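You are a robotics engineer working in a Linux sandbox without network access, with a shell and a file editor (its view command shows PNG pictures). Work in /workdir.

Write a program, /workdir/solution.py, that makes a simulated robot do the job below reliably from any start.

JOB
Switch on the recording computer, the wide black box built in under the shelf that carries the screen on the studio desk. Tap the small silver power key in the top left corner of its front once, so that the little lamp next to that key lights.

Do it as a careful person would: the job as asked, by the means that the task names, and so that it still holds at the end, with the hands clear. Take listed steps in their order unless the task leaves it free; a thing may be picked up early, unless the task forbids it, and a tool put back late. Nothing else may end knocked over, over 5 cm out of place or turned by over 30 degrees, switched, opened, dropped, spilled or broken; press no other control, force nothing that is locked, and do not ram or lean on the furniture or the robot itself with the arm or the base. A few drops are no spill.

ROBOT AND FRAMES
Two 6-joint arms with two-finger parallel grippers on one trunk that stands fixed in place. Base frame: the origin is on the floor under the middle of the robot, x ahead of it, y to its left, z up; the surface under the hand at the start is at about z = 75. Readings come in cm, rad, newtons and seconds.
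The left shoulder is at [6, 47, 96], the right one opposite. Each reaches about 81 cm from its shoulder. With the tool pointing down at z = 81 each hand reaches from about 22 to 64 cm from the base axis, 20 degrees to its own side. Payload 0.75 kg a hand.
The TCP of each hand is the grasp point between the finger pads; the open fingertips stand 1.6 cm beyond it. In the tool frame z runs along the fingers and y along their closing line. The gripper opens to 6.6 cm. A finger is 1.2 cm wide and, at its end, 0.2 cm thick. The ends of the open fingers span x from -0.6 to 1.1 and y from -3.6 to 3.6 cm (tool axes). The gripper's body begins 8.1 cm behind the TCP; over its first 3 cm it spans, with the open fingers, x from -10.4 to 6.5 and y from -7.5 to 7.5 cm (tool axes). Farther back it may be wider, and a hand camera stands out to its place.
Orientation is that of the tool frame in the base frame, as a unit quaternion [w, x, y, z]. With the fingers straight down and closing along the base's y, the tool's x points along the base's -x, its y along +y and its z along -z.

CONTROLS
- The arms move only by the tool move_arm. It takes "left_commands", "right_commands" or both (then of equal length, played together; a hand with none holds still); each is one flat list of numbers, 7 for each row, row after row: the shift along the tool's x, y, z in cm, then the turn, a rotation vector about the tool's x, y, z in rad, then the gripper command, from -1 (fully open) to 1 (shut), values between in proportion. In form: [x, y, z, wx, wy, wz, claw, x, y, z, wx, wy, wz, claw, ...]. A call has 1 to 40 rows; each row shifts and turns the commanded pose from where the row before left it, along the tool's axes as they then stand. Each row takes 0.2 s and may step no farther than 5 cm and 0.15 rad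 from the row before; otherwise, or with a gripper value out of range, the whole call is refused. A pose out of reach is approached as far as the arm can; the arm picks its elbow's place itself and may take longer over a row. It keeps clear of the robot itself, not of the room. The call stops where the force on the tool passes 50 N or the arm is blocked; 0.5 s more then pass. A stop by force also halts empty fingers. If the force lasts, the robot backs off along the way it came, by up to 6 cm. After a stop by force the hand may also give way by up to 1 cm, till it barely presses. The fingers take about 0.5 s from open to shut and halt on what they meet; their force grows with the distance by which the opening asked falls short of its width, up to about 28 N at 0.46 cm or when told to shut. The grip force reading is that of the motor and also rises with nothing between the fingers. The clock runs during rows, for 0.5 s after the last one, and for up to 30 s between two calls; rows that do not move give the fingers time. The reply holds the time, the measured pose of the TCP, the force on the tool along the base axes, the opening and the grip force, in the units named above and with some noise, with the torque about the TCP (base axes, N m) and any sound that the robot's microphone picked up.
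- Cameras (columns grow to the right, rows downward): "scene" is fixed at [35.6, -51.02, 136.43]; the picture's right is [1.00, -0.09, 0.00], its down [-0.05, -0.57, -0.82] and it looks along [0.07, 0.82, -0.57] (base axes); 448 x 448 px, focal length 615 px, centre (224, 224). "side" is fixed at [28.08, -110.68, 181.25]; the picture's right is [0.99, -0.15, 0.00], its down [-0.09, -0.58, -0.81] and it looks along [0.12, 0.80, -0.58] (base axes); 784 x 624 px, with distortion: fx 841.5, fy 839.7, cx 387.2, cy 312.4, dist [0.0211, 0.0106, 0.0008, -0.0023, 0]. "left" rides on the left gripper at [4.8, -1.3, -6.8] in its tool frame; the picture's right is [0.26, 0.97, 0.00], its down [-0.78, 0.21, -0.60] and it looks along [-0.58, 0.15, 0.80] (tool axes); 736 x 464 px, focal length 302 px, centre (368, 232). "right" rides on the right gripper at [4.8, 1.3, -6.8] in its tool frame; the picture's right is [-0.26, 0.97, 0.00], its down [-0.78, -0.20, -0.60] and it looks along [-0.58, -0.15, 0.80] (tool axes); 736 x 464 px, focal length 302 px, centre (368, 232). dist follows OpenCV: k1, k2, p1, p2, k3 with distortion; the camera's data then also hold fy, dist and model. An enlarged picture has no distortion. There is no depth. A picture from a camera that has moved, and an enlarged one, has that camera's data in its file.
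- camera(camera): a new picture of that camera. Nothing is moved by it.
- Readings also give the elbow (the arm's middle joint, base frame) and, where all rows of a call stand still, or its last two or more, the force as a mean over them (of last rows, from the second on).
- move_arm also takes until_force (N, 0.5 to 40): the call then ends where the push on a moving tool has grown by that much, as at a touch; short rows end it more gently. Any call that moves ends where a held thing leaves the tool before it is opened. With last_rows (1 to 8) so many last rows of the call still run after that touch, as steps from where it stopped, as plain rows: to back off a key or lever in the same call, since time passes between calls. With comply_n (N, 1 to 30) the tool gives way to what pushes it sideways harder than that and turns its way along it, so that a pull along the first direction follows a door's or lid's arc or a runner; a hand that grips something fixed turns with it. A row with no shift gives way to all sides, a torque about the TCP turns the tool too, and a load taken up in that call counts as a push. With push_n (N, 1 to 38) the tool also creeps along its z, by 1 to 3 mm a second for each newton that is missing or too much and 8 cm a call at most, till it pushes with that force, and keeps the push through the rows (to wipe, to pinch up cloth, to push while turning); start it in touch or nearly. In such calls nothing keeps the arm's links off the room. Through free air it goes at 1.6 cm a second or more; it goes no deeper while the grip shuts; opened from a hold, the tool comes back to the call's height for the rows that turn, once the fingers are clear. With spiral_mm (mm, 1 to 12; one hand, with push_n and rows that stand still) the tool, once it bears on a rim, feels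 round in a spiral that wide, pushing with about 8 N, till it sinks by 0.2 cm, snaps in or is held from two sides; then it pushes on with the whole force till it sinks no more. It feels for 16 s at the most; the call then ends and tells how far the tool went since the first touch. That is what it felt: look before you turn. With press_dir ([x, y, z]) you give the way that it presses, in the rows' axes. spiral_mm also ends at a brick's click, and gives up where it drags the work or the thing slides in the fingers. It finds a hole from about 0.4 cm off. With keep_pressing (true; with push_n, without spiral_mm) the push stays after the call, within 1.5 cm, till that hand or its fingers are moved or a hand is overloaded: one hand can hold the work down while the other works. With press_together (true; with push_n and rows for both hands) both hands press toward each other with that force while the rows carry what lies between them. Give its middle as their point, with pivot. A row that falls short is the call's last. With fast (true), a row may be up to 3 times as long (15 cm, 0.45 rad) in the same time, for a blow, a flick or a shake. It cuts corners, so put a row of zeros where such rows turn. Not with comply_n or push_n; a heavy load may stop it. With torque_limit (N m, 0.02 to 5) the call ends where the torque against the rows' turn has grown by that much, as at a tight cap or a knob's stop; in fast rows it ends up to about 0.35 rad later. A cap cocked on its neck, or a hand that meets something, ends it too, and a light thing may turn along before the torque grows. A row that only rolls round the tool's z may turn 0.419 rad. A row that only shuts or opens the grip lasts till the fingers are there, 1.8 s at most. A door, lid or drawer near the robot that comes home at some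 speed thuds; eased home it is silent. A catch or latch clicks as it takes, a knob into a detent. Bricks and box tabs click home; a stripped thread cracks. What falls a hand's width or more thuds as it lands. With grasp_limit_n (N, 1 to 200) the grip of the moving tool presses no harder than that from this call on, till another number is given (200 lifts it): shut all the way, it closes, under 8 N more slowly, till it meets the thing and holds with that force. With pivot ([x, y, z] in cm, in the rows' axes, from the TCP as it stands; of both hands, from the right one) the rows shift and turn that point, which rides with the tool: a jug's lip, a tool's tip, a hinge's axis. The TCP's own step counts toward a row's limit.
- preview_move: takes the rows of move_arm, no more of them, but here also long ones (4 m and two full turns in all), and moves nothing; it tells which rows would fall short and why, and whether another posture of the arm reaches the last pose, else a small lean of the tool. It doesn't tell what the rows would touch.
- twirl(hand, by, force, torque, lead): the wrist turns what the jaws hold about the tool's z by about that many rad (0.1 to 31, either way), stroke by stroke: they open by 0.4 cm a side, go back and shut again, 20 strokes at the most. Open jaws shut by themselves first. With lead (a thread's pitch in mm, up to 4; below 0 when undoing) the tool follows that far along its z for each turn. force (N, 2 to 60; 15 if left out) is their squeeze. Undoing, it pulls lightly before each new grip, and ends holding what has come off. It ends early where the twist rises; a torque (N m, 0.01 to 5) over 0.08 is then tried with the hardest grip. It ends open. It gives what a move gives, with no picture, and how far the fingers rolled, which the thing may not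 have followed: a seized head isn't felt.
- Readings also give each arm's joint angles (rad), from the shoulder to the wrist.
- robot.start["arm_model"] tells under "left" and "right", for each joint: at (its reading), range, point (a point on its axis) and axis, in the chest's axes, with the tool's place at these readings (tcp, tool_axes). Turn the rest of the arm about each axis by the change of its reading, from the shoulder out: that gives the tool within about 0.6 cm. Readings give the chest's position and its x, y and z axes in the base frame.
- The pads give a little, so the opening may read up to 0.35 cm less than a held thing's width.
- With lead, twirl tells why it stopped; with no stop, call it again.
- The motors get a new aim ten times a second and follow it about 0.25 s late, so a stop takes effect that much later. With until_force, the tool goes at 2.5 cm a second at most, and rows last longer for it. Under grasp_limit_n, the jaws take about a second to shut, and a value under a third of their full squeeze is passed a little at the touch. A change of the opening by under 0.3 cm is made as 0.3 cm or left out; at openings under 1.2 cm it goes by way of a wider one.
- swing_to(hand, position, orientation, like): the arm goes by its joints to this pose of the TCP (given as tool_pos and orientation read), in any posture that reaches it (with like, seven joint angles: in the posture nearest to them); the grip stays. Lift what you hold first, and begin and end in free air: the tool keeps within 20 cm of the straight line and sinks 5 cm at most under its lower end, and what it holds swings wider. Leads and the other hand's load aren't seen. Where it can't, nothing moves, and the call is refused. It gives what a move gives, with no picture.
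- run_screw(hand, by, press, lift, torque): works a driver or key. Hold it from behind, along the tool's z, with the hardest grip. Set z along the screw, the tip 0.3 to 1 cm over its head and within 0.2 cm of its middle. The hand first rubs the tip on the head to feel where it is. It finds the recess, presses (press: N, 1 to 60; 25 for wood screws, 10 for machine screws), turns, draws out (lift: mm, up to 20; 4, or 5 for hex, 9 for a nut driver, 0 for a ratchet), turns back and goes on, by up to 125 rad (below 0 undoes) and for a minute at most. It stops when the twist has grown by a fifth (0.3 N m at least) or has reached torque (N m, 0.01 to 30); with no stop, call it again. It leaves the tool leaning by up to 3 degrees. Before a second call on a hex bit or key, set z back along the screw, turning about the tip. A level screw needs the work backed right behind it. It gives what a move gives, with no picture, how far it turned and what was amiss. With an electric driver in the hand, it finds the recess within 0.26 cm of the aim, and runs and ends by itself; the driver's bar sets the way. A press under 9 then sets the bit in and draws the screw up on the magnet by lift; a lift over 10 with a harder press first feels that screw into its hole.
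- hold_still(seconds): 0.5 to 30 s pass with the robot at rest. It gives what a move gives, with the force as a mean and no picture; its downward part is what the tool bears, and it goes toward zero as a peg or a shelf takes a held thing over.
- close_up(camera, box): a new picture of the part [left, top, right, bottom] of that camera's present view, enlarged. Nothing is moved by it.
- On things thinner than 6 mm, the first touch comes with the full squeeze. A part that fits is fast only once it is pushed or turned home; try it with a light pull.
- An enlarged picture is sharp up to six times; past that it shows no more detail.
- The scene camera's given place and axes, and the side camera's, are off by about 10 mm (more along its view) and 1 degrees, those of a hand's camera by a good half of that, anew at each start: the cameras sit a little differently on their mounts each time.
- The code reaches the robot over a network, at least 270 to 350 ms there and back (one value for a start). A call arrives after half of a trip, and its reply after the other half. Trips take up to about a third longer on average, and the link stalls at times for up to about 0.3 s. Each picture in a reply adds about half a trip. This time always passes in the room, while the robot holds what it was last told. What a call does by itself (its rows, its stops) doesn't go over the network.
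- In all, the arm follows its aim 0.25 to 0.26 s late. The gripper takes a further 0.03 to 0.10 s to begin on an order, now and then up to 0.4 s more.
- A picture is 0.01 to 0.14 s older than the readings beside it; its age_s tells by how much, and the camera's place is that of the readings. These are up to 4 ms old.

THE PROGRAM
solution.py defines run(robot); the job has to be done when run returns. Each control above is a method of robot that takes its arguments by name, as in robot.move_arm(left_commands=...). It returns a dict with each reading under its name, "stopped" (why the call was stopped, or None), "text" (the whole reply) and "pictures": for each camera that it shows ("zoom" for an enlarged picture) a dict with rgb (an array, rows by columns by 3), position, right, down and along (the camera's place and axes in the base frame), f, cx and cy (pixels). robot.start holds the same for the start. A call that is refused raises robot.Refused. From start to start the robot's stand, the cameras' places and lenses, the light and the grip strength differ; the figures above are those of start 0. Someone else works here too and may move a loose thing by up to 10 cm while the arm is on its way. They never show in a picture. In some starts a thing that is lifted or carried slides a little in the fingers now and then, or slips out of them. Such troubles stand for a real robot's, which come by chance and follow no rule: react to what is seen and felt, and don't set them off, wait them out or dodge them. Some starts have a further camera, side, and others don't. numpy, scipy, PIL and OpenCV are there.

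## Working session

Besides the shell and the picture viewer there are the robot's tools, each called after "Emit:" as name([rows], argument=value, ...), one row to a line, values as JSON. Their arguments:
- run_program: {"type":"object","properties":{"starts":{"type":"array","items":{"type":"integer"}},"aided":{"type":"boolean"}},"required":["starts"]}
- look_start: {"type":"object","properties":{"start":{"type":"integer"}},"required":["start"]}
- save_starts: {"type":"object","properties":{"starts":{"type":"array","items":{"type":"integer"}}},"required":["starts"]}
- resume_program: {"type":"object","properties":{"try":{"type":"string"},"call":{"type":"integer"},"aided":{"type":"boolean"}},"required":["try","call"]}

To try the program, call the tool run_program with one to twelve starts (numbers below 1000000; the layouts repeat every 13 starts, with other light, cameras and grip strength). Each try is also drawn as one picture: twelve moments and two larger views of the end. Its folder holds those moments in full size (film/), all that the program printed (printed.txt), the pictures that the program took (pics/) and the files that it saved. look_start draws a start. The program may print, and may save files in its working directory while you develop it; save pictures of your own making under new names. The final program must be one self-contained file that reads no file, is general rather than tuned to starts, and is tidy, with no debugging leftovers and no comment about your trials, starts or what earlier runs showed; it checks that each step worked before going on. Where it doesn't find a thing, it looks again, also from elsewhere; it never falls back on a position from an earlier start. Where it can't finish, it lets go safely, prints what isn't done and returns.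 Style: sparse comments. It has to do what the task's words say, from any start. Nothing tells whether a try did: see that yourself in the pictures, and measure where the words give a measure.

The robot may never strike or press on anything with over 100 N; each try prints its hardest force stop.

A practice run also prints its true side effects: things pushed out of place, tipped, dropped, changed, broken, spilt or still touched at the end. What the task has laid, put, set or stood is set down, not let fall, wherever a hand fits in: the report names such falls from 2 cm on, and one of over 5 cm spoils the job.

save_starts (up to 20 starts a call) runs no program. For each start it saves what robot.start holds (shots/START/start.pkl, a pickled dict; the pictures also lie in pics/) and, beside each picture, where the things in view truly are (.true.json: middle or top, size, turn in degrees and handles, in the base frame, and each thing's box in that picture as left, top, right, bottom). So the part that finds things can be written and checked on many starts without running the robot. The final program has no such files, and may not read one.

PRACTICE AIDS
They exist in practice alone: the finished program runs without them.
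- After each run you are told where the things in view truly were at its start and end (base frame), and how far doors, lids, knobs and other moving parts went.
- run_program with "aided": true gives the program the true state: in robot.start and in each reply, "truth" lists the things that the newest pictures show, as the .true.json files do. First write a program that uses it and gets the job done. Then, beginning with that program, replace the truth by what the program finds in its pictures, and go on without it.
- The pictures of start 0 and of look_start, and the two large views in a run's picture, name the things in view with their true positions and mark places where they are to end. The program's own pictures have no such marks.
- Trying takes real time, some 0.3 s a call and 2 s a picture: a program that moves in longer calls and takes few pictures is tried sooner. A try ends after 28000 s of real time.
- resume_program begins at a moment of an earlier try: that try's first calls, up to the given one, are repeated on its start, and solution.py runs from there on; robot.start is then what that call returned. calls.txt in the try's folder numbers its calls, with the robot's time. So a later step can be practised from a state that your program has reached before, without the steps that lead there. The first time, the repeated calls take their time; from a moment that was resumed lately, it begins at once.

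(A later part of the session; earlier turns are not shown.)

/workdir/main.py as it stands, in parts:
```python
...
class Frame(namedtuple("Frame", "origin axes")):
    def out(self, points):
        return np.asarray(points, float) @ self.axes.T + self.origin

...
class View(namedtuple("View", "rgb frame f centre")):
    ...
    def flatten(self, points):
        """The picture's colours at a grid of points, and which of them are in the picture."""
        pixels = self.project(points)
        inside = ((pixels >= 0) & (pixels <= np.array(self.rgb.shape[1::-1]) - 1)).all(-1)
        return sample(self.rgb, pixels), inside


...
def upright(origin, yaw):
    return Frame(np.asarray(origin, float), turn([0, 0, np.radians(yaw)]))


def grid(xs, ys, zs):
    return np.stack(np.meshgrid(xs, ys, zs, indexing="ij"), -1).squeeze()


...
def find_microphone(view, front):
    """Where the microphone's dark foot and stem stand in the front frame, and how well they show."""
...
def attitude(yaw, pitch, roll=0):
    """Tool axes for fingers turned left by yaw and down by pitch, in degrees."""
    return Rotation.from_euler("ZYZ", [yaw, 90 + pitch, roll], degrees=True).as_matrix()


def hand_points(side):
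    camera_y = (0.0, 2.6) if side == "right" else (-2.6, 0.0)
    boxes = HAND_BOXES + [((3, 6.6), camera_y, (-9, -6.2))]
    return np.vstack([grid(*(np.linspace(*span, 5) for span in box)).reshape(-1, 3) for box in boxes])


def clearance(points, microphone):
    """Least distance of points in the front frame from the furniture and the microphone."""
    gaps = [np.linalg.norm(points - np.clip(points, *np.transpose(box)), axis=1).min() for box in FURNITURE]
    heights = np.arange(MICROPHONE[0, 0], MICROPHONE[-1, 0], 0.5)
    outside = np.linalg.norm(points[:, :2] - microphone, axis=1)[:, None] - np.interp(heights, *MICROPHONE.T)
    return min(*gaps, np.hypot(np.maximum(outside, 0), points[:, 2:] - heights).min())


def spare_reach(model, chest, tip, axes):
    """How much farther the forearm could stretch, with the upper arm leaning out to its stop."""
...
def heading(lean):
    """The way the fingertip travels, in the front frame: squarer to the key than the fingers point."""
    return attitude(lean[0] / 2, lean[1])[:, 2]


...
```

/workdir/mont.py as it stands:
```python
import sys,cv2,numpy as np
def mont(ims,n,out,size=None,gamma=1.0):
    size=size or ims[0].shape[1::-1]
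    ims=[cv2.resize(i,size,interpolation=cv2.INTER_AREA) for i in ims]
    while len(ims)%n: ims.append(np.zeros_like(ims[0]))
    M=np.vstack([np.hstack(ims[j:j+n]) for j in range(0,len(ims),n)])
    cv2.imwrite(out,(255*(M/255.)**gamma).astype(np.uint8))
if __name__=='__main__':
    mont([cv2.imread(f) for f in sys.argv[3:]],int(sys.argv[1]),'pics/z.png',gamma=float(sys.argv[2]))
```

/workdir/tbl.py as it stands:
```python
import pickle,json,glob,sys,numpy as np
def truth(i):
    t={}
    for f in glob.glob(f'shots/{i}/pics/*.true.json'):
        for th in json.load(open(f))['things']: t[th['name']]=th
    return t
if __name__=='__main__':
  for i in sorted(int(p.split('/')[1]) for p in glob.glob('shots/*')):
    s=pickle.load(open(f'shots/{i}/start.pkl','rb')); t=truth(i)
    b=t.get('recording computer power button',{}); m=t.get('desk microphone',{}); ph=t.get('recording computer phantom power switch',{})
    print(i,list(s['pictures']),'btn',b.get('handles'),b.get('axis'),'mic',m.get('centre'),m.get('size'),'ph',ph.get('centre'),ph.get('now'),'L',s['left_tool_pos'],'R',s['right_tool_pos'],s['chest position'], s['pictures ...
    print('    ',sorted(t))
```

```bash
cd /workdir && cat runs/006_start2/log.txt | cut -c1-250; cat > summ.py <<'EOF'
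import sys,glob,pickle,re,cv2,numpy as np
import main as M
from mont import mont
np.set_printoptions(precision=2,suppress=True,linewidth=200)
def V(v): return M.View(v[0],M.Frame(*v[1]),v[2],v[3])
ims=[]
for d in sorted(sum([glob.glob(f'runs/{a}_start*') for a in sys.argv[1:]],[]),key=lambda s:(s[:8],int(s.split('start')[1]))):
    L=open(d+'/log.txt').read().split('\n')
    log=pickle.load(open(d+'/log.pkl','rb'))
    lean=[l for l in L if l.startswith('choose_lean')][-1:]
    lean=re.sub(r'np.float64\((\d+\.\d\d)\d*\)',r'\1',lean[0])[12:] if lean else ''
    taps=[(L[i-1].split('tip ')[1].split(' F')[0], l[l.rindex('] ',0,len(l)-2):].replace('it went on from row','')) for i,l in enumerate(L) if 'TAP' in l]
    marks=[len(r[1]) for n,a,r in log if n=='fit_front']
    print(d[5:],lean,'mount',[round(float(r[1]),2) for n,a,r in log if n=='fit_mount'],'marks',marks,taps)
    g=[(a,r) for n,a,r in log if n=='lamp_glow']
    print('      ',' | '.join(str(np.ravel(r).round(2)) for a,r in g), '|', open(d+'/printed.txt').read().strip()[-200:])
    for a,r in (g[:1]+g[-1:]):
        v,f=V(a[0]),M.Frame(*a[1])
        flat,_=v.flatten(f.out(M.grid(0.55,np.arange(3,-7,-0.04),np.arange(3,-3,-0.04))))
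        im=np.ascontiguousarray(flat.transpose(1,0,2)[...,::-1]); cv2.putText(im,d[9:],(4,14),0,0.5,(0,255,255)); ims.append(im)
mont(ims,6,'pics/z.png')
EOF
python summ.py 006
```

```text
    move right 3.0 tip [ 34.91 -37.17  98.46] F [12.1, 5.0, 3.7] [ 0.31 -0.6   0.    2.49  0.05  0.54 -0.07] None []
search_front [ 62.98 -35.61  88.4 ] 0.5s
fit_front key [ 64.84 -35.99  87.26] d [ 1.86 -0.37 -1.14] rot [-1.05 -2.79 -3.78] tip [-29.2   -3.35  12.6 ] ....xxxxxx. 0.2s
find_microphone (array([-9.5 ,  7.25]), np.float32(0.76707506)) 0.1s
choose_lean ('right', (np.float64(0.015159949183445582), (22, 10, 15))) 0.5s
choose_lean ('left', (inf, (4, 10, 0))) 0.0s
    move right 7.6 tip [-27.59  -3.88  15.95] F [-13.0, -3.0, -8.4] [ 0.3  -0.17  0.    1.85 -0.01  1.41  0.36] None []
    move left 8.8 tip [-35.02  30.13  12.16] F [-4.6, 9.0, 0.2] [ 1.11  0.96  0.    0.26 -0.01  1.91  1.08] None []
006_start1 ('right', (0.01, (20, 10, 15))) 0.5s mount [0.86] marks [10, 9, 8, 7, 6, 6, 7] [('[-1.59 -0.05  0.31]', "] None ['a touch in row 17;  23', 'heard: click']")]
       [42. 62. 92. 41. 34. 30. 42. 35. 31.] | [255.  255.  255.   52.   70.5 111.   44.   39.   43. ] | 
006_start2 ('left', (inf, (4, 10, 0))) 0.0s mount [] marks [6] []
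        | lution.py", line 350, in check
    raise Trouble(f"the {self.side} hand did not arrive ({self.reading['stopped'] or 'it fell short'})")
<run_path>.Trouble: the left hand did not arrive (it fell short)
006_start3 ('left', (0.19, (6, 20, 75))) 0.2s mount [0.91] marks [11, 6, 6, 5, 3, 3, 5] [('[-1.65 -0.07  0.49]', "] None ['a touch in row 14;  24', 'heard: click']")]
       [75. 80. 98. 23. 20. 17. 25. 21. 17.] | [224.  234.  237.   31.5  47.   87.   26.   25.   29. ] | 
006_start5 ('left', (0.09, (10, 20, 75))) 0.2s mount [0.88] marks [10, 11, 7, 8, 7, 5, 9] [('[-1.53 -0.25  0.6 ]', "] None ['a touch in row 18;  24', 'heard: click']")]
       [ 68.  77. 102.  30.  25.  22.  32.  26.  23.] | [237. 245. 243.  32.  48.  87.  28.  26.  30.] | 
006_start6 ('right', (0.02, (24, 10, 15))) 0.5s mount [0.84] marks [7, 9, 7, 6, 6, 5, 7] [('[-1.63 -0.28  0.31]', "] None ['a touch in row 16;  24', 'heard: click']")]
       [ 72.  94. 132.  56.  47.  41.  57.  49.  42.] | [252.  252.  253.   70.   92.5 140.5  57.   53.   56. ] | 
006_start7 ('left', (0.06, (12, 20, 75))) 0.3s mount [0.92] marks [11, 7, 7, 7, 6, 3, 5] [('[-1.57 -0.13  0.57]', "] None ['a touch in row 16;  24', 'heard: click']")]
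       [ 71.  78. 102.  30.  24.  22.  32.  25.  22.] | [254. 254. 255.  36.  54.  98.  33.  30.  34.] | 
006_start8 ('right', (0.01, (22, 10, 15))) 0.5s mount [0.85] marks [9, 9, 7, 7, 6, 6, 7] [('[-1.58 -0.27  0.27]', "] None ['a touch in row 16;  23', 'heard: click']")]
       [37. 48. 74. 30. 23. 20. 31. 24. 20.] | [228.  228.  231.   37.   52.   91.5  33.   28.   31. ] | 
006_start9 ('left', (0.07, (10, 20, 75))) 0.3s mount [0.86] marks [10, 5, 5, 4, 3, 2, 4] [('[-1.62 -0.2   0.57]', "] None ['a touch in row 18;  24', 'heard: click']")]
       [ 72.  76. 100.  33.  28.  24.  35.  29.  26.] | [247. 252. 255.  42.  60. 106.  35.  31.  37.] | 
006_start10 ('right', (0.01, (22, 10, 15))) 0.5s mount [0.89] marks [11, 9, 8, 7, 7, 6, 7] [('[-1.65 -0.37  0.22]', "] None ['a touch in row 19;  24', 'heard: click']")]
       [46. 60. 88. 44. 33. 27. 45. 33. 27.] | [255. 255. 244.  47.  64. 101.  45.  36.  37.] | 
006_start11 ('left', (0.05, (12, 10, 60))) 0.3s mount [0.91] marks [9, 8, 7, 6, 6, 5, 7] [('[-1.62 -0.26  0.3 ]', "] None ['a touch in row 18;  24', 'heard: click']")]
       [53. 60. 85. 32. 27. 22. 33. 28. 22.] | [225. 233. 228.  33.  48.  86.  29.  26.  28.] | 
006_start12 ('right', (0.01, (22, 10, 15))) 0.5s mount [0.94] marks [11, 9, 8, 7, 7, 6, 7] [('[-1.67 -0.33  0.35]', "] None ['a touch in row 16;  24', 'heard: click']")]
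       [42. 61. 91. 39. 31. 27. 41. 33. 28.] | [248. 255. 253.  46.  67. 107.  40.  37.  40.] | 
```

View /workdir/pics/z.png

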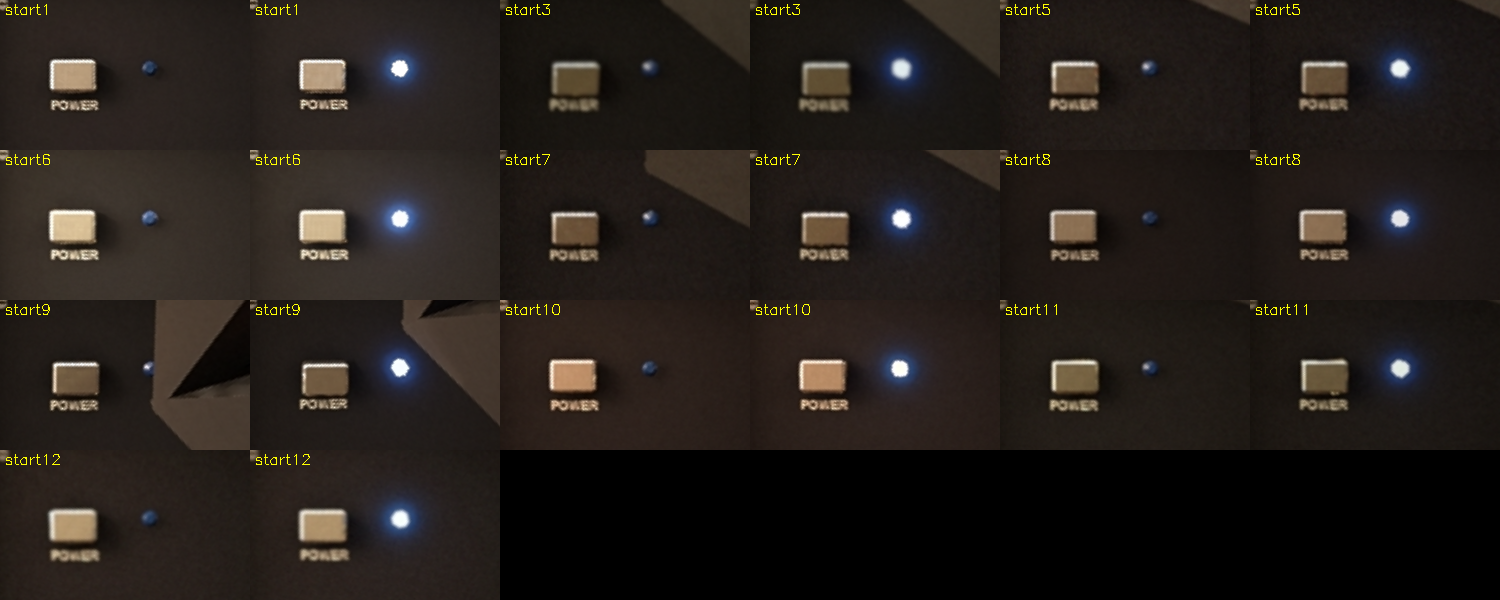

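```bash
cd /workdir && python - <<'EOF'
import pickle,numpy as np
np.set_printoptions(precision=2,suppress=True,linewidth=200)
for i in (0,2,15,3,9):
    s=pickle.load(open(f'shots/{i}/start.pkl','rb'))
    print(i,s['left_tool_pos'],s['right_tool_pos'],s['left_joint angles'],s['chest position'],s['arm_model']['left']['point'][1],s['arm_model']['right']['point'][1])
print(np.array(s['arm_model']['left']['range']))
print(np.array(s['arm_model']['left']['point']))
EOF
cut -c1-200 runs/006_start9/log.txt; cat kin.py
```

```text
0 [32.82, 13.23, 100.98] [33.46, -11.47, 100.05] [0.899, 0.26, 0.0, 1.393, 0.0, 1.501, 0.897] [0.02, 0.0, 96.0] [6.0, 47.0, 0.0] [6.0, -47.0, 0.0]
2 [28.76, -3.15, 95.67] [27.97, -37.52, 104.55] [1.145, 0.789, 0.0, 0.691, 0.0, 1.677, 1.143] [0.01, -0.01, 96.0] [6.0, 47.0, 0.0] [6.0, -47.0, 0.0]
15 [28.84, -2.53, 95.68] [34.55, -44.58, 107.41] [1.138, 0.756, 0.0, 0.754, 0.0, 1.648, 1.136] [0.01, 0.02, 96.02] [6.0, 47.0, 0.0] [6.0, -47.0, 0.0]
3 [31.31, 16.65, 104.45] [27.81, -8.47, 105.83] [0.876, 0.129, 0.0, 1.459, -0.002, 1.566, 0.874] [-0.01, 0.02, 95.98] [6.0, 47.0, 0.0] [6.0, -47.0, 0.0]
9 [36.93, 19.49, 100.23] [34.5, -7.8, 97.14] [0.726, 0.204, 0.0, 1.499, 0.002, 1.452, 0.723] [0.01, -0.01, 96.02] [6.0, 47.0, 0.0] [6.0, -47.0, 0.0]
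[[-3.05  3.05]
 [-1.82  1.22]
 [ 0.    0.  ]
 [ 0.03  3.11]
 [-3.05  3.05]
 [-1.83  2.2 ]
 [-3.05  3.05]]
[[ 6.   47.   -4.81]
 [ 6.   47.    0.  ]
 [ 6.   47.    0.  ]
 [14.91 39.1  28.17]
 [29.73 25.94 25.53]
 [37.15 19.36 24.21]
 [37.04 19.44 13.74]]
    move right 2.9 tip [35.05 -7.52 97.83] F [7.7, 16.6, 0.0] [ 1.15  0.15  0.    1.78 -0.72  0.81  1.2 ] None []
search_front [57.47  8.11 84.2 ] 0.5s
fit_front key [59.33  8.33 83.17] d [ 1.85  0.22 -1.03] rot [-1.04 -0.33  2.2 ] tip [-24.78 -15.17  14.52] x.xxxxxxxxx 0.2s
find_microphone (array([-9. ,  7.5]), np.float32(0.62427926)) 0.1s
choose_lean ('right', (np.float64(0.3996854508442229), (40, 20, 30))) 0.2s
choose_lean ('left', (np.float64(0.07315077090933646), (10, 20, 75))) 0.2s
    move right 7.5 tip [-28.29 -15.52  15.57] F [-10.2, -17.3, -6.9] [ 1.    0.34  0.    1.29 -0.03  1.45  0.96] None []
    move left 9.0 tip [-27.83  11.65  14.38] F [10.2, -11.0, 1.5] [ 0.85  0.07  0.    1.72 -0.02  1.34  0.89] None []
    move right 11.9 tip [-27.63 -37.82  17.35] F [12.1, 8.4, 2.9] [ 0.56 -0.13  0.    1.83 -0.01  1.43  0.53] None []
    move left 14.6 tip [-28.06  -7.89  10.37] F [-10.1, 21.9, -5.2] [ 1.09  0.66  0.    0.94 -0.04  1.5   1.13] None []
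    move left 15.9 tip [-28.03  -8.    10.37] F [-12.0, 23.6, -5.2] [ 1.09  0.67  0.    0.93 -0.04  1.51  1.13] None []
    move left 18.1 tip [-28.08  -8.07  10.36] F [-7.2, 13.3, -1.5] [ 1.09  0.67  0.    0.93 -0.04  1.51  1.14] None []
fit_mount [ 4.18 -0.31 -6.51] 0.86 0.4s
    swing left 22.0 tip [-17.89  -4.92   5.54] F [0.5, -3.1, 4.7] [ 1.25  0.81  0.    1.31 -1.27  1.29  0.74] None []
fit_front key [59.02  5.39 83.09] d [-0.31 -2.95 -0.08] rot [ 1.33  3.27 -5.26] tip [-17.4   -4.04   4.69] xxxx.x..... 0.2s
choose_lean ('left', (np.float64(0.07309093208713377), (10, 20, 75))) 0.3s
    move left 25.4 tip [-12.43  -1.05   2.07] F [6.1, -16.8, -9.1] [ 1.12  0.77  0.    1.47 -1.42  1.06  0.74] None []
fit_front key [59.06  5.49 83.28] d [0.04 0.11 0.19] rot [ 1.38  4.89 -5.22] tip [-12.5   -1.16   1.53] xxxxx...... 0.2s
lamp_glow [array([ 72.,  76., 100.]), array([33., 28., 24.]), array([35., 29., 26.])] 0.0s
    move left 28.2 tip [-8.59 -0.71  4.03] F [-6.0, 8.0, -1.8] [ 1.04  0.77  0.    1.38 -1.41  0.99  0.66] None []
fit_front key [58.94  5.65 83.42] d [-0.12  0.16  0.14] rot [ 1.37  4.87 -5.57] tip [-8.44 -0.91  3.91] xxxx....... 0.2s
    move left 30.8 tip [-5.61 -0.54  3.1 ] F [-10.0, 13.8, 5.4] [ 0.99  0.83  0.    1.31 -1.42  0.95  0.66] None []
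fit_front key [58.99  5.68 83.63] d [0.05 0.03 0.21] rot [ 1.27  4.97 -5.74] tip [-5.64 -0.6   2.88] xx.x....... 0.2s
    move left 33.1 tip [-3.68 -0.46  1.38] F [-11.4, 14.1, 5.7] [ 0.96  0.89  0.    1.24 -1.42  0.92  0.61] None []
fit_front key [58.95  5.69 83.75] d [-0.04  0.01  0.12] rot [ 1.58  5.09 -6.1 ] tip [-3.63 -0.49  1.27] .x.x....... 0.2s
    move left 35.6 tip [-1.95 -0.1   0.81] F [-12.6, 15.8, 5.0] [ 0.94  0.93  0.    1.18 -1.42  0.9   0.58] None []
    move left 36.9 tip [-1.62 -0.2   0.57] F [-12.8, 16.7, 4.9] [ 0.93  0.94  0.    1.16 -1.42  0.9   0.58] None []
    TAP26 left 42.5 tip [-3.6  -0.49  0.88] F [14.4, -17.3, -8.0] [ 0.96  0.9   0.    1.23 -1.4   0.92  0.58] None ['a touch in row 18; it went on from row 24', 'heard: click']
    move left 45.8 tip [-11.98  -1.57   4.08] F [9.4, -16.3, -7.8] [ 1.11  0.71  0.    1.46 -1.4   1.04  0.69] None []
fit_front key [58.96  5.48 83.31] d [-0.1  -0.01  0.02] rot [ 1.36  4.89 -7.  ] tip [-12.02  -1.55   4.56] xxxx....... 0.2s
lamp_glow [array([247., 252., 255.]), array([ 42.,  60., 106.]), array([35., 31., 37.])] 0.0s
import pickle,numpy as np
from scipy.spatial.transform import Rotation as Ro
from scipy.optimize import least_squares
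from tbl import truth
np.set_printoptions(precision=2,suppress=True,linewidth=200)
M=pickle.load(open('shots/0/start.pkl','rb'))['arm_model']
def fk(q,h='right'):
    m=M[h];p=np.array(m['tcp']);R=np.array(m['tool_axes']).T
    q=np.insert(q,2,0)
    for i in (6,5,4,3,1,0):
        r=Ro.from_rotvec(np.array(m['axis'][i])*(q[i]-m['at'][i])).as_matrix();c=np.array(m['point'][i])
        p=c+r@(p-c);R=r@R
    return p+[0,0,96],R
def ik(p,R,q0,h='right'):
    def f(q):
        a,b=fk(q,h);return np.r_[a-p,20*Ro.from_matrix(b@R.T).as_rotvec()]
    s=least_squares(f,q0);return s.x,np.abs(s.fun).max()
def att(yaw,pitch):
    y,p=np.radians([yaw,pitch])
    z=np.array([np.cos(y)*np.cos(p),np.sin(y)*np.cos(p),-np.sin(p)]); yy=np.array([-np.sin(y),np.cos(y),0])
    return np.column_stack([np.cross(yy,z),yy,z])
if __name__=='__main__':
  for yw,pt in ((30,20),(28,12),(20,12)):
    print(yw,pt)
    for i in (0,1,2,3,4,7,8,10):
        b=truth(i)['recording computer power button'];k=np.array(b['handles'][0]);n=np.array(b['axis']);y=np.degrees(np.arctan2(n[1],n[0]))
        R=att(y+yw,pt);q=[.8,.8,1.3,-2.3*(1 if i!=2 else -1),.4,2.4*(1 if i!=2 else -1)];o=[]
        for d in (9,-1):
            q,e=ik(k-d*n-1.6*R[:,2],R,q);o+=[q,round(e,2)]
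        print(' ',i,*o)
```

View /workdir/runs/006_start2/film.png

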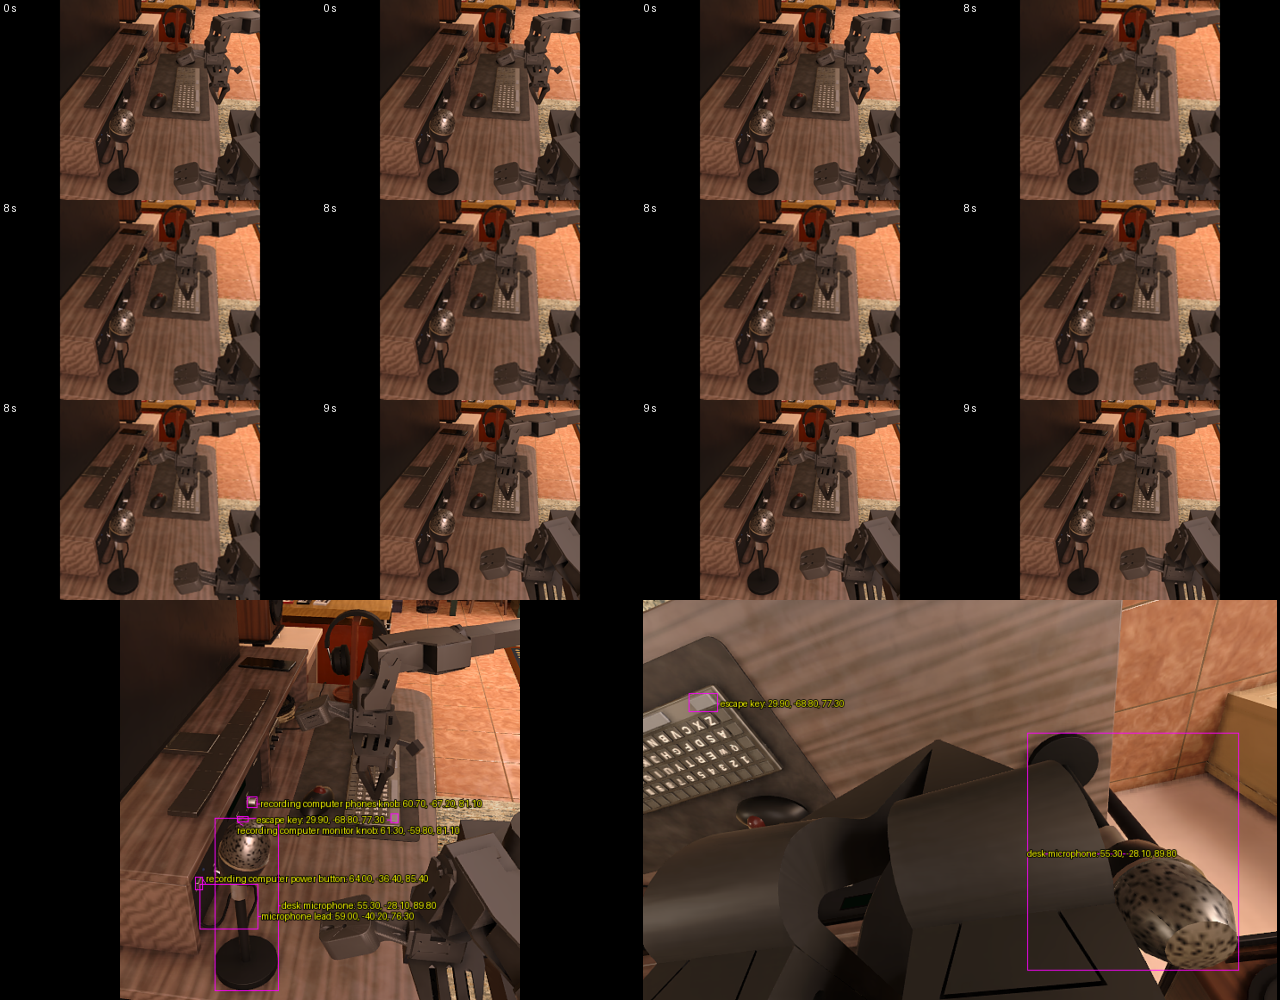

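```bash
cd /workdir && cat > watch.py <<'EOF'
import sys,glob,pickle,json,cv2,numpy as np
import main as M
from mont import mont
np.set_printoptions(precision=2,suppress=True,linewidth=200)
def load(f):
    j=json.load(open(f[:-4]+'.json')); 
    return M.View(cv2.imread(f)[...,::-1].copy(),M.Frame(np.array(j['position']),np.column_stack([j[k] for k in ('right','down','along')])),j['f'],np.array([j['cx'],j['cy']])-.5)
ims=[]
for n in (1,3,5,6,7,8,9,10,11,12):
    d=f'runs/006_start{n}'
    log=pickle.load(open(d+'/log.pkl','rb'))
    f=M.Frame(*[r for k,a,r in log if k=='fit_front'][0][0]); f=M.upright(f.origin,f.yaw)
    idle='right' if n in (3,5,7,9,11) else 'left'
    fs=sorted(glob.glob(d+f'/pics/*_{idle}.png'))[-2:]+sorted(glob.glob(d+'/pics/*_scene.png'))[::len(glob.glob(d+'/pics/*_scene.png'))-1]
    print(n,idle,[(M.find_microphone(load(x),f)[0],round(float(M.find_microphone(load(x),f)[1]),2)) for x in fs])
    if n in (1,3,6,9): ims+=[cv2.imread(x) for x in (fs[0],fs[1],fs[3])]
mont(ims,3,'pics/z.png',size=(490,310),gamma=.8)
EOF
python watch.py
```

```text
1 left [(array([-6.25, 10.75]), 0.47), (array([-6.25, 10.75]), 0.48), (array([-9.5 , 10.25]), 0.82), (array([-9.5,  8.5]), 0.74)]
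3 right [(array([-14.5,  -2.5]), 0.37), (array([-14.5 ,  -2.75]), 0.37), (array([-9.75,  5.5 ]), 0.86), (array([-9.75,  5.5 ]), 0.74)]
5 right [(array([-5.5 ,  4.75]), 0.19), (array([-5.5 ,  4.75]), 0.19), (array([-8.25,  3.  ]), 0.86), (array([-8.25,  2.75]), 0.62)]
6 left [(array([-15.75,  21.75]), 0.36), (array([-15.75,  21.75]), 0.35), (array([-8.  ,  5.25]), 0.86), (array([-8.  ,  5.25]), 0.77)]
7 right [(array([  1. , -10.5]), 0.23), (array([  1. , -10.5]), 0.21), (array([-7.75,  4.75]), 0.73), (array([-21.5,   1. ]), 0.29)]
8 left [(array([-10.25,   6.  ]), 0.4), (array([-10.25,   6.  ]), 0.41), (array([-8.5 ,  6.75]), 0.5), (array([-8.75,  6.  ]), 0.56)]
9 right [(array([  1.75, -13.5 ]), 0.18), (array([  1.75, -13.5 ]), 0.2), (array([-7.5,  5.5]), 0.78), (array([-7.5,  5.5]), 0.76)]
10 left [(array([-11.75,   5.5 ]), 0.36), (array([-11.75,   5.5 ]), 0.35), (array([-8.,  2.]), 0.86), (array([-8.  ,  2.25]), 0.7)]
11 right [(array([ 0.25, -9.  ]), 0.17), (array([ 0.25, -9.  ]), 0.15), (array([-8.5 ,  6.75]), 0.87), (array([-17.75,   2.25]), 0.22)]
12 left [(array([-16.75,  18.5 ]), 0.3), (array([-16.75,  18.5 ]), 0.3), (array([-9.75,  8.25]), 0.67), (array([-9.75,  8.25]), 0.73)]
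```

View /workdir/pics/z.png

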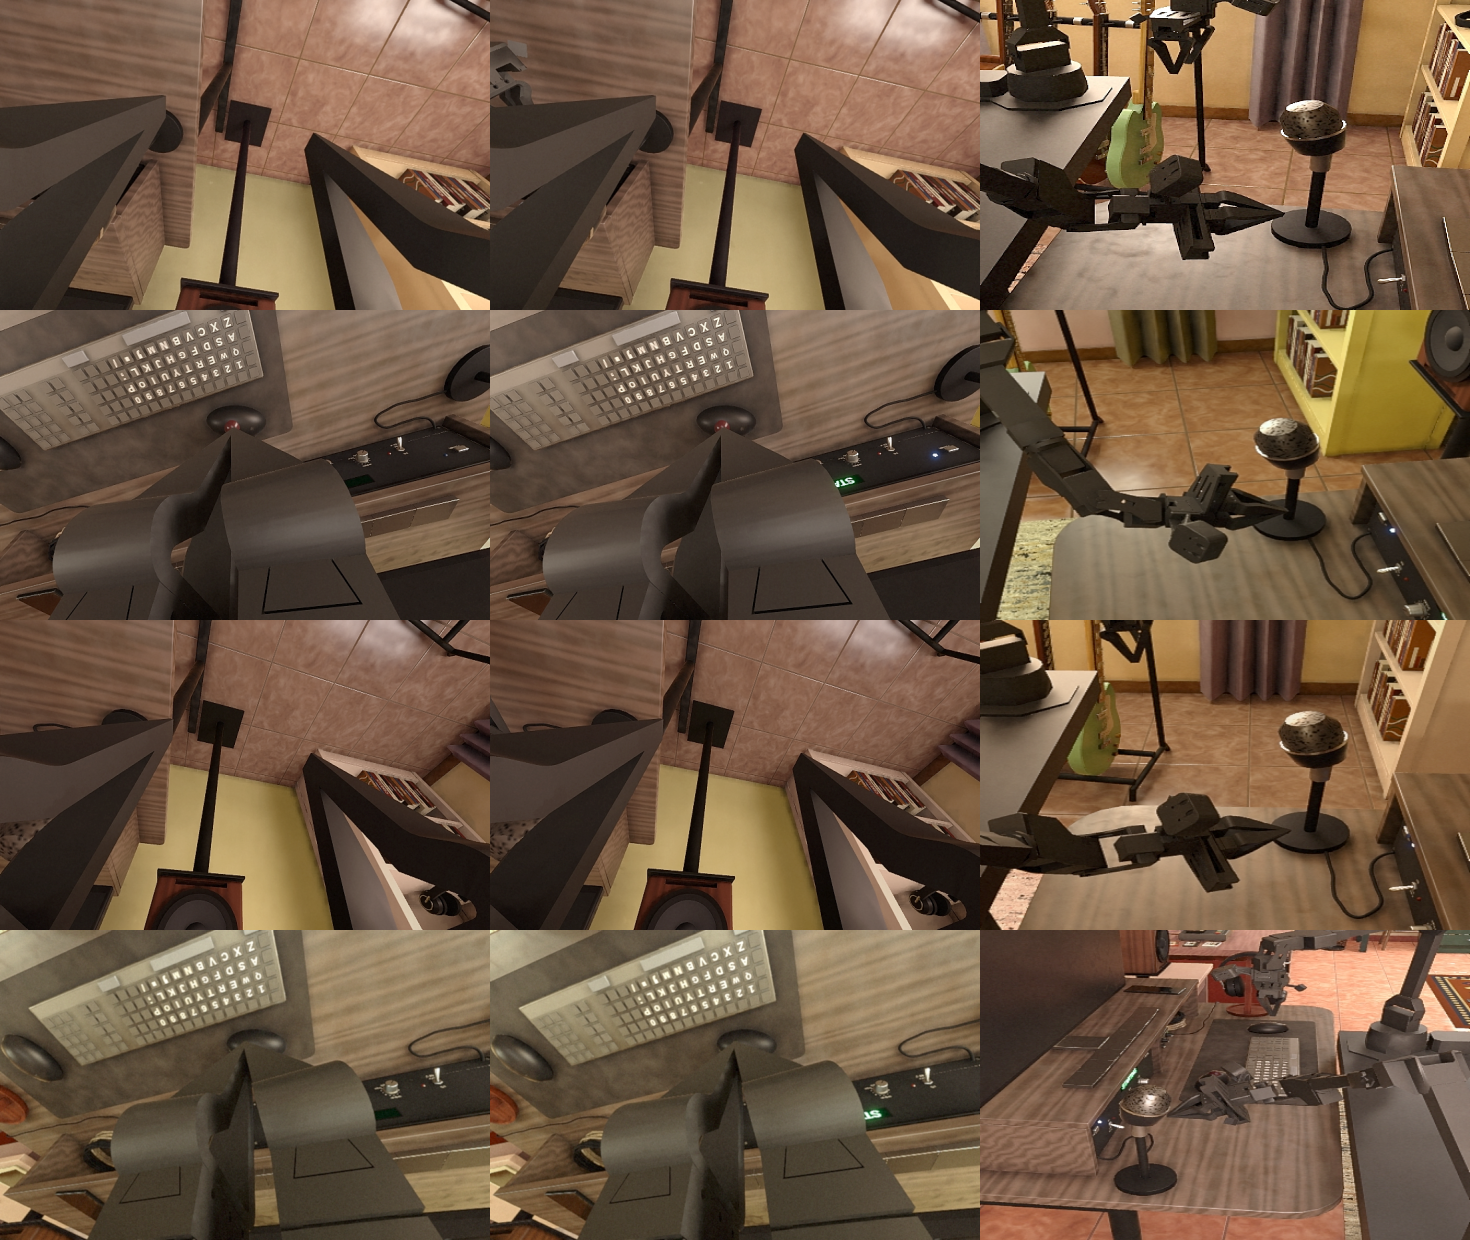

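```bash
cd /workdir && grep -h "choose_lean\|^fit_front" runs/004_start4/log.txt | cut -c1-120; cat > marg.py <<'EOF'
import pickle,numpy as np,main as M
from itertools import product
from tbl import truth
for i in (0,3,4,5,6,7,9):
    s=pickle.load(open(f'shots/{i}/start.pkl','rb'))
    b=truth(i)['recording computer power button'];k=np.array(b['handles'][0]);n=np.array(b['axis']);y=np.degrees(np.arctan2(n[1],n[0]))
    front=M.upright(k,y); chest=M.Frame(np.array(s["chest position"]), np.transpose(s["chest axes"]))
    for side in ('right','left'):
        body=M.hand_points(side)-M.TIP; R=[]
        for lean in product(range(-4,47,2),(10,15,20,25),range(0,91,15)):
            axes=M.attitude(*lean)
            reach=M.spare_reach(s['arm_model'][side],chest,k,front.axes@axes)
            room=min(M.clearance(body@axes.T+d*M.heading(lean),np.array([-9.1,7.5])) for d in (0.4,-2.5,-6))
            R.append((round(reach,1),round(room,1),lean))
        print(i,k,round(y,1),side,*[ '%.1f %.1f %s |'%max(r for r in R if r[1]>=t) for t in (1.5,1.0,0.5,0.1)])
EOF
python marg.py
```

```text
fit_front key [65.25  3.41 84.03] d [ 2.37  0.21 -1.37] rot [-2.18  0.37 -4.74] tip [-29.27 -14.18  13.19] xxxxxxxxxxx 0
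choose_lean ('right', (np.float64(0.9842948918873446), (40, 20, 30))) 0.2s
choose_lean ('left', (np.float64(1.7514912571138352), (4, 20, 75))) 0.0s
fit_front key [63.69  4.91 83.55] d [-1.55  1.49 -0.48] rot [-1.2   1.36 -2.69] tip [-17.04  -5.94   2.98] xxxxxxxxx.. 0
choose_lean ('right', (np.float64(0.8953193097058973), (40, 20, 30))) 0.2s
fit_front key [63.71  4.58 83.72] d [ 0.02 -0.32  0.17] rot [-1.39  1.66 -3.08] tip [-11.6   -4.13   6.4 ] xxxxxxxx... 0
fit_front key [63.78  4.63 83.93] d [0.07 0.05 0.21] rot [-1.45  1.44 -2.83] tip [-7.97 -2.91  3.03] xxxxxxxx... 0.2s
fit_front key [63.74  4.67 84.06] d [-0.04  0.04  0.13] rot [-1.32  1.63 -2.77] tip [-5.22 -2.02  1.84] xxxxxxx.... 0.2s
fit_front key [63.76  4.7  84.18] d [0.02 0.03 0.13] rot [-1.03  1.43 -2.48] tip [-3.11 -1.05  1.01] xxxxxxx.... 0.2s
fit_front key [63.77  4.69 83.77] d [ 0.01 -0.01 -0.41] rot [-1.38  1.42 -2.8 ] tip [-12.28  -4.63   5.47] xxxxxxxx... 0
0 [60.6  3.  84.5] 2.9 right 4.8 1.6 (34, 20, 30) | 4.9 1.4 (38, 20, 30) | 4.9 1.4 (38, 20, 30) | 4.9 1.4 (38, 20, 30) |
0 [60.6  3.  84.5] 2.9 left 0.6 1.5 (6, 25, 75) | 1.2 1.2 (4, 25, 75) | 2.4 0.5 (-4, 10, 60) | 3.3 0.1 (-4, 20, 75) |
3 [62.4  8.  84. ] 3.4 right 0.2 1.5 (36, 20, 30) | 0.2 1.5 (36, 20, 30) | 0.2 1.5 (36, 20, 30) | 0.2 1.5 (36, 20, 30) |
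3 [62.4  8.  84. ] 3.4 left 2.9 1.5 (6, 25, 75) | 3.5 1.2 (4, 25, 75) | 4.5 0.5 (0, 25, 75) | 5.4 0.1 (-4, 20, 75) |
4 [63.3  4.5 84.8] -4.0 right 1.7 1.5 (36, 20, 30) | 2.0 1.2 (40, 20, 30) | 2.1 0.9 (42, 20, 30) | 2.1 0.9 (42, 20, 30) |
4 [63.3  4.5 84.8] -4.0 left 2.0 1.5 (6, 25, 75) | 2.5 1.2 (4, 25, 75) | 3.6 0.5 (-4, 10, 60) | 4.4 0.1 (-4, 20, 75) |
5 [58.8  5.8 83.9] -1.1 right 3.7 1.5 (36, 20, 30) | 3.9 1.2 (40, 20, 30) | 4.0 0.9 (42, 20, 30) | 4.1 0.3 (46, 20, 30) |
5 [58.8  5.8 83.9] -1.1 left 4.8 1.5 (6, 25, 75) | 5.3 1.2 (4, 25, 75) | 6.3 0.5 (0, 25, 75) | 7.1 0.1 (-4, 20, 75) |
6 [61.3  0.5 84.7] -0.6 right 5.9 1.5 (36, 20, 30) | 6.0 1.4 (38, 20, 30) | 6.0 1.4 (38, 20, 30) | 6.0 1.4 (38, 20, 30) |
6 [61.3  0.5 84.7] -0.6 left -0.7 1.5 (6, 25, 75) | -0.2 1.2 (4, 25, 75) | 1.2 0.5 (-4, 10, 60) | 1.9 0.1 (-4, 20, 75) |
7 [59.5  9.2 84.3] 2.3 right 1.2 1.5 (36, 20, 30) | 1.4 1.2 (40, 20, 30) | 1.5 0.6 (44, 20, 30) | 1.5 0.6 (44, 20, 30) |
7 [59.5  9.2 84.3] 2.3 left 6.1 1.5 (6, 25, 75) | 6.6 1.2 (4, 25, 75) | 7.6 0.5 (0, 25, 75) | 8.4 0.1 (-4, 20, 75) |
9 [59.2  6.1 84.1] -1.1 right 3.3 1.5 (36, 20, 30) | 3.5 1.2 (40, 20, 30) | 3.7 0.6 (44, 20, 30) | 3.7 0.6 (44, 20, 30) |
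9 [59.2  6.1 84.1] -1.1 left 4.8 1.5 (6, 25, 75) | 5.3 1.2 (4, 25, 75) | 6.4 0.5 (0, 25, 75) | 7.1 0.1 (-4, 20, 75) |
```

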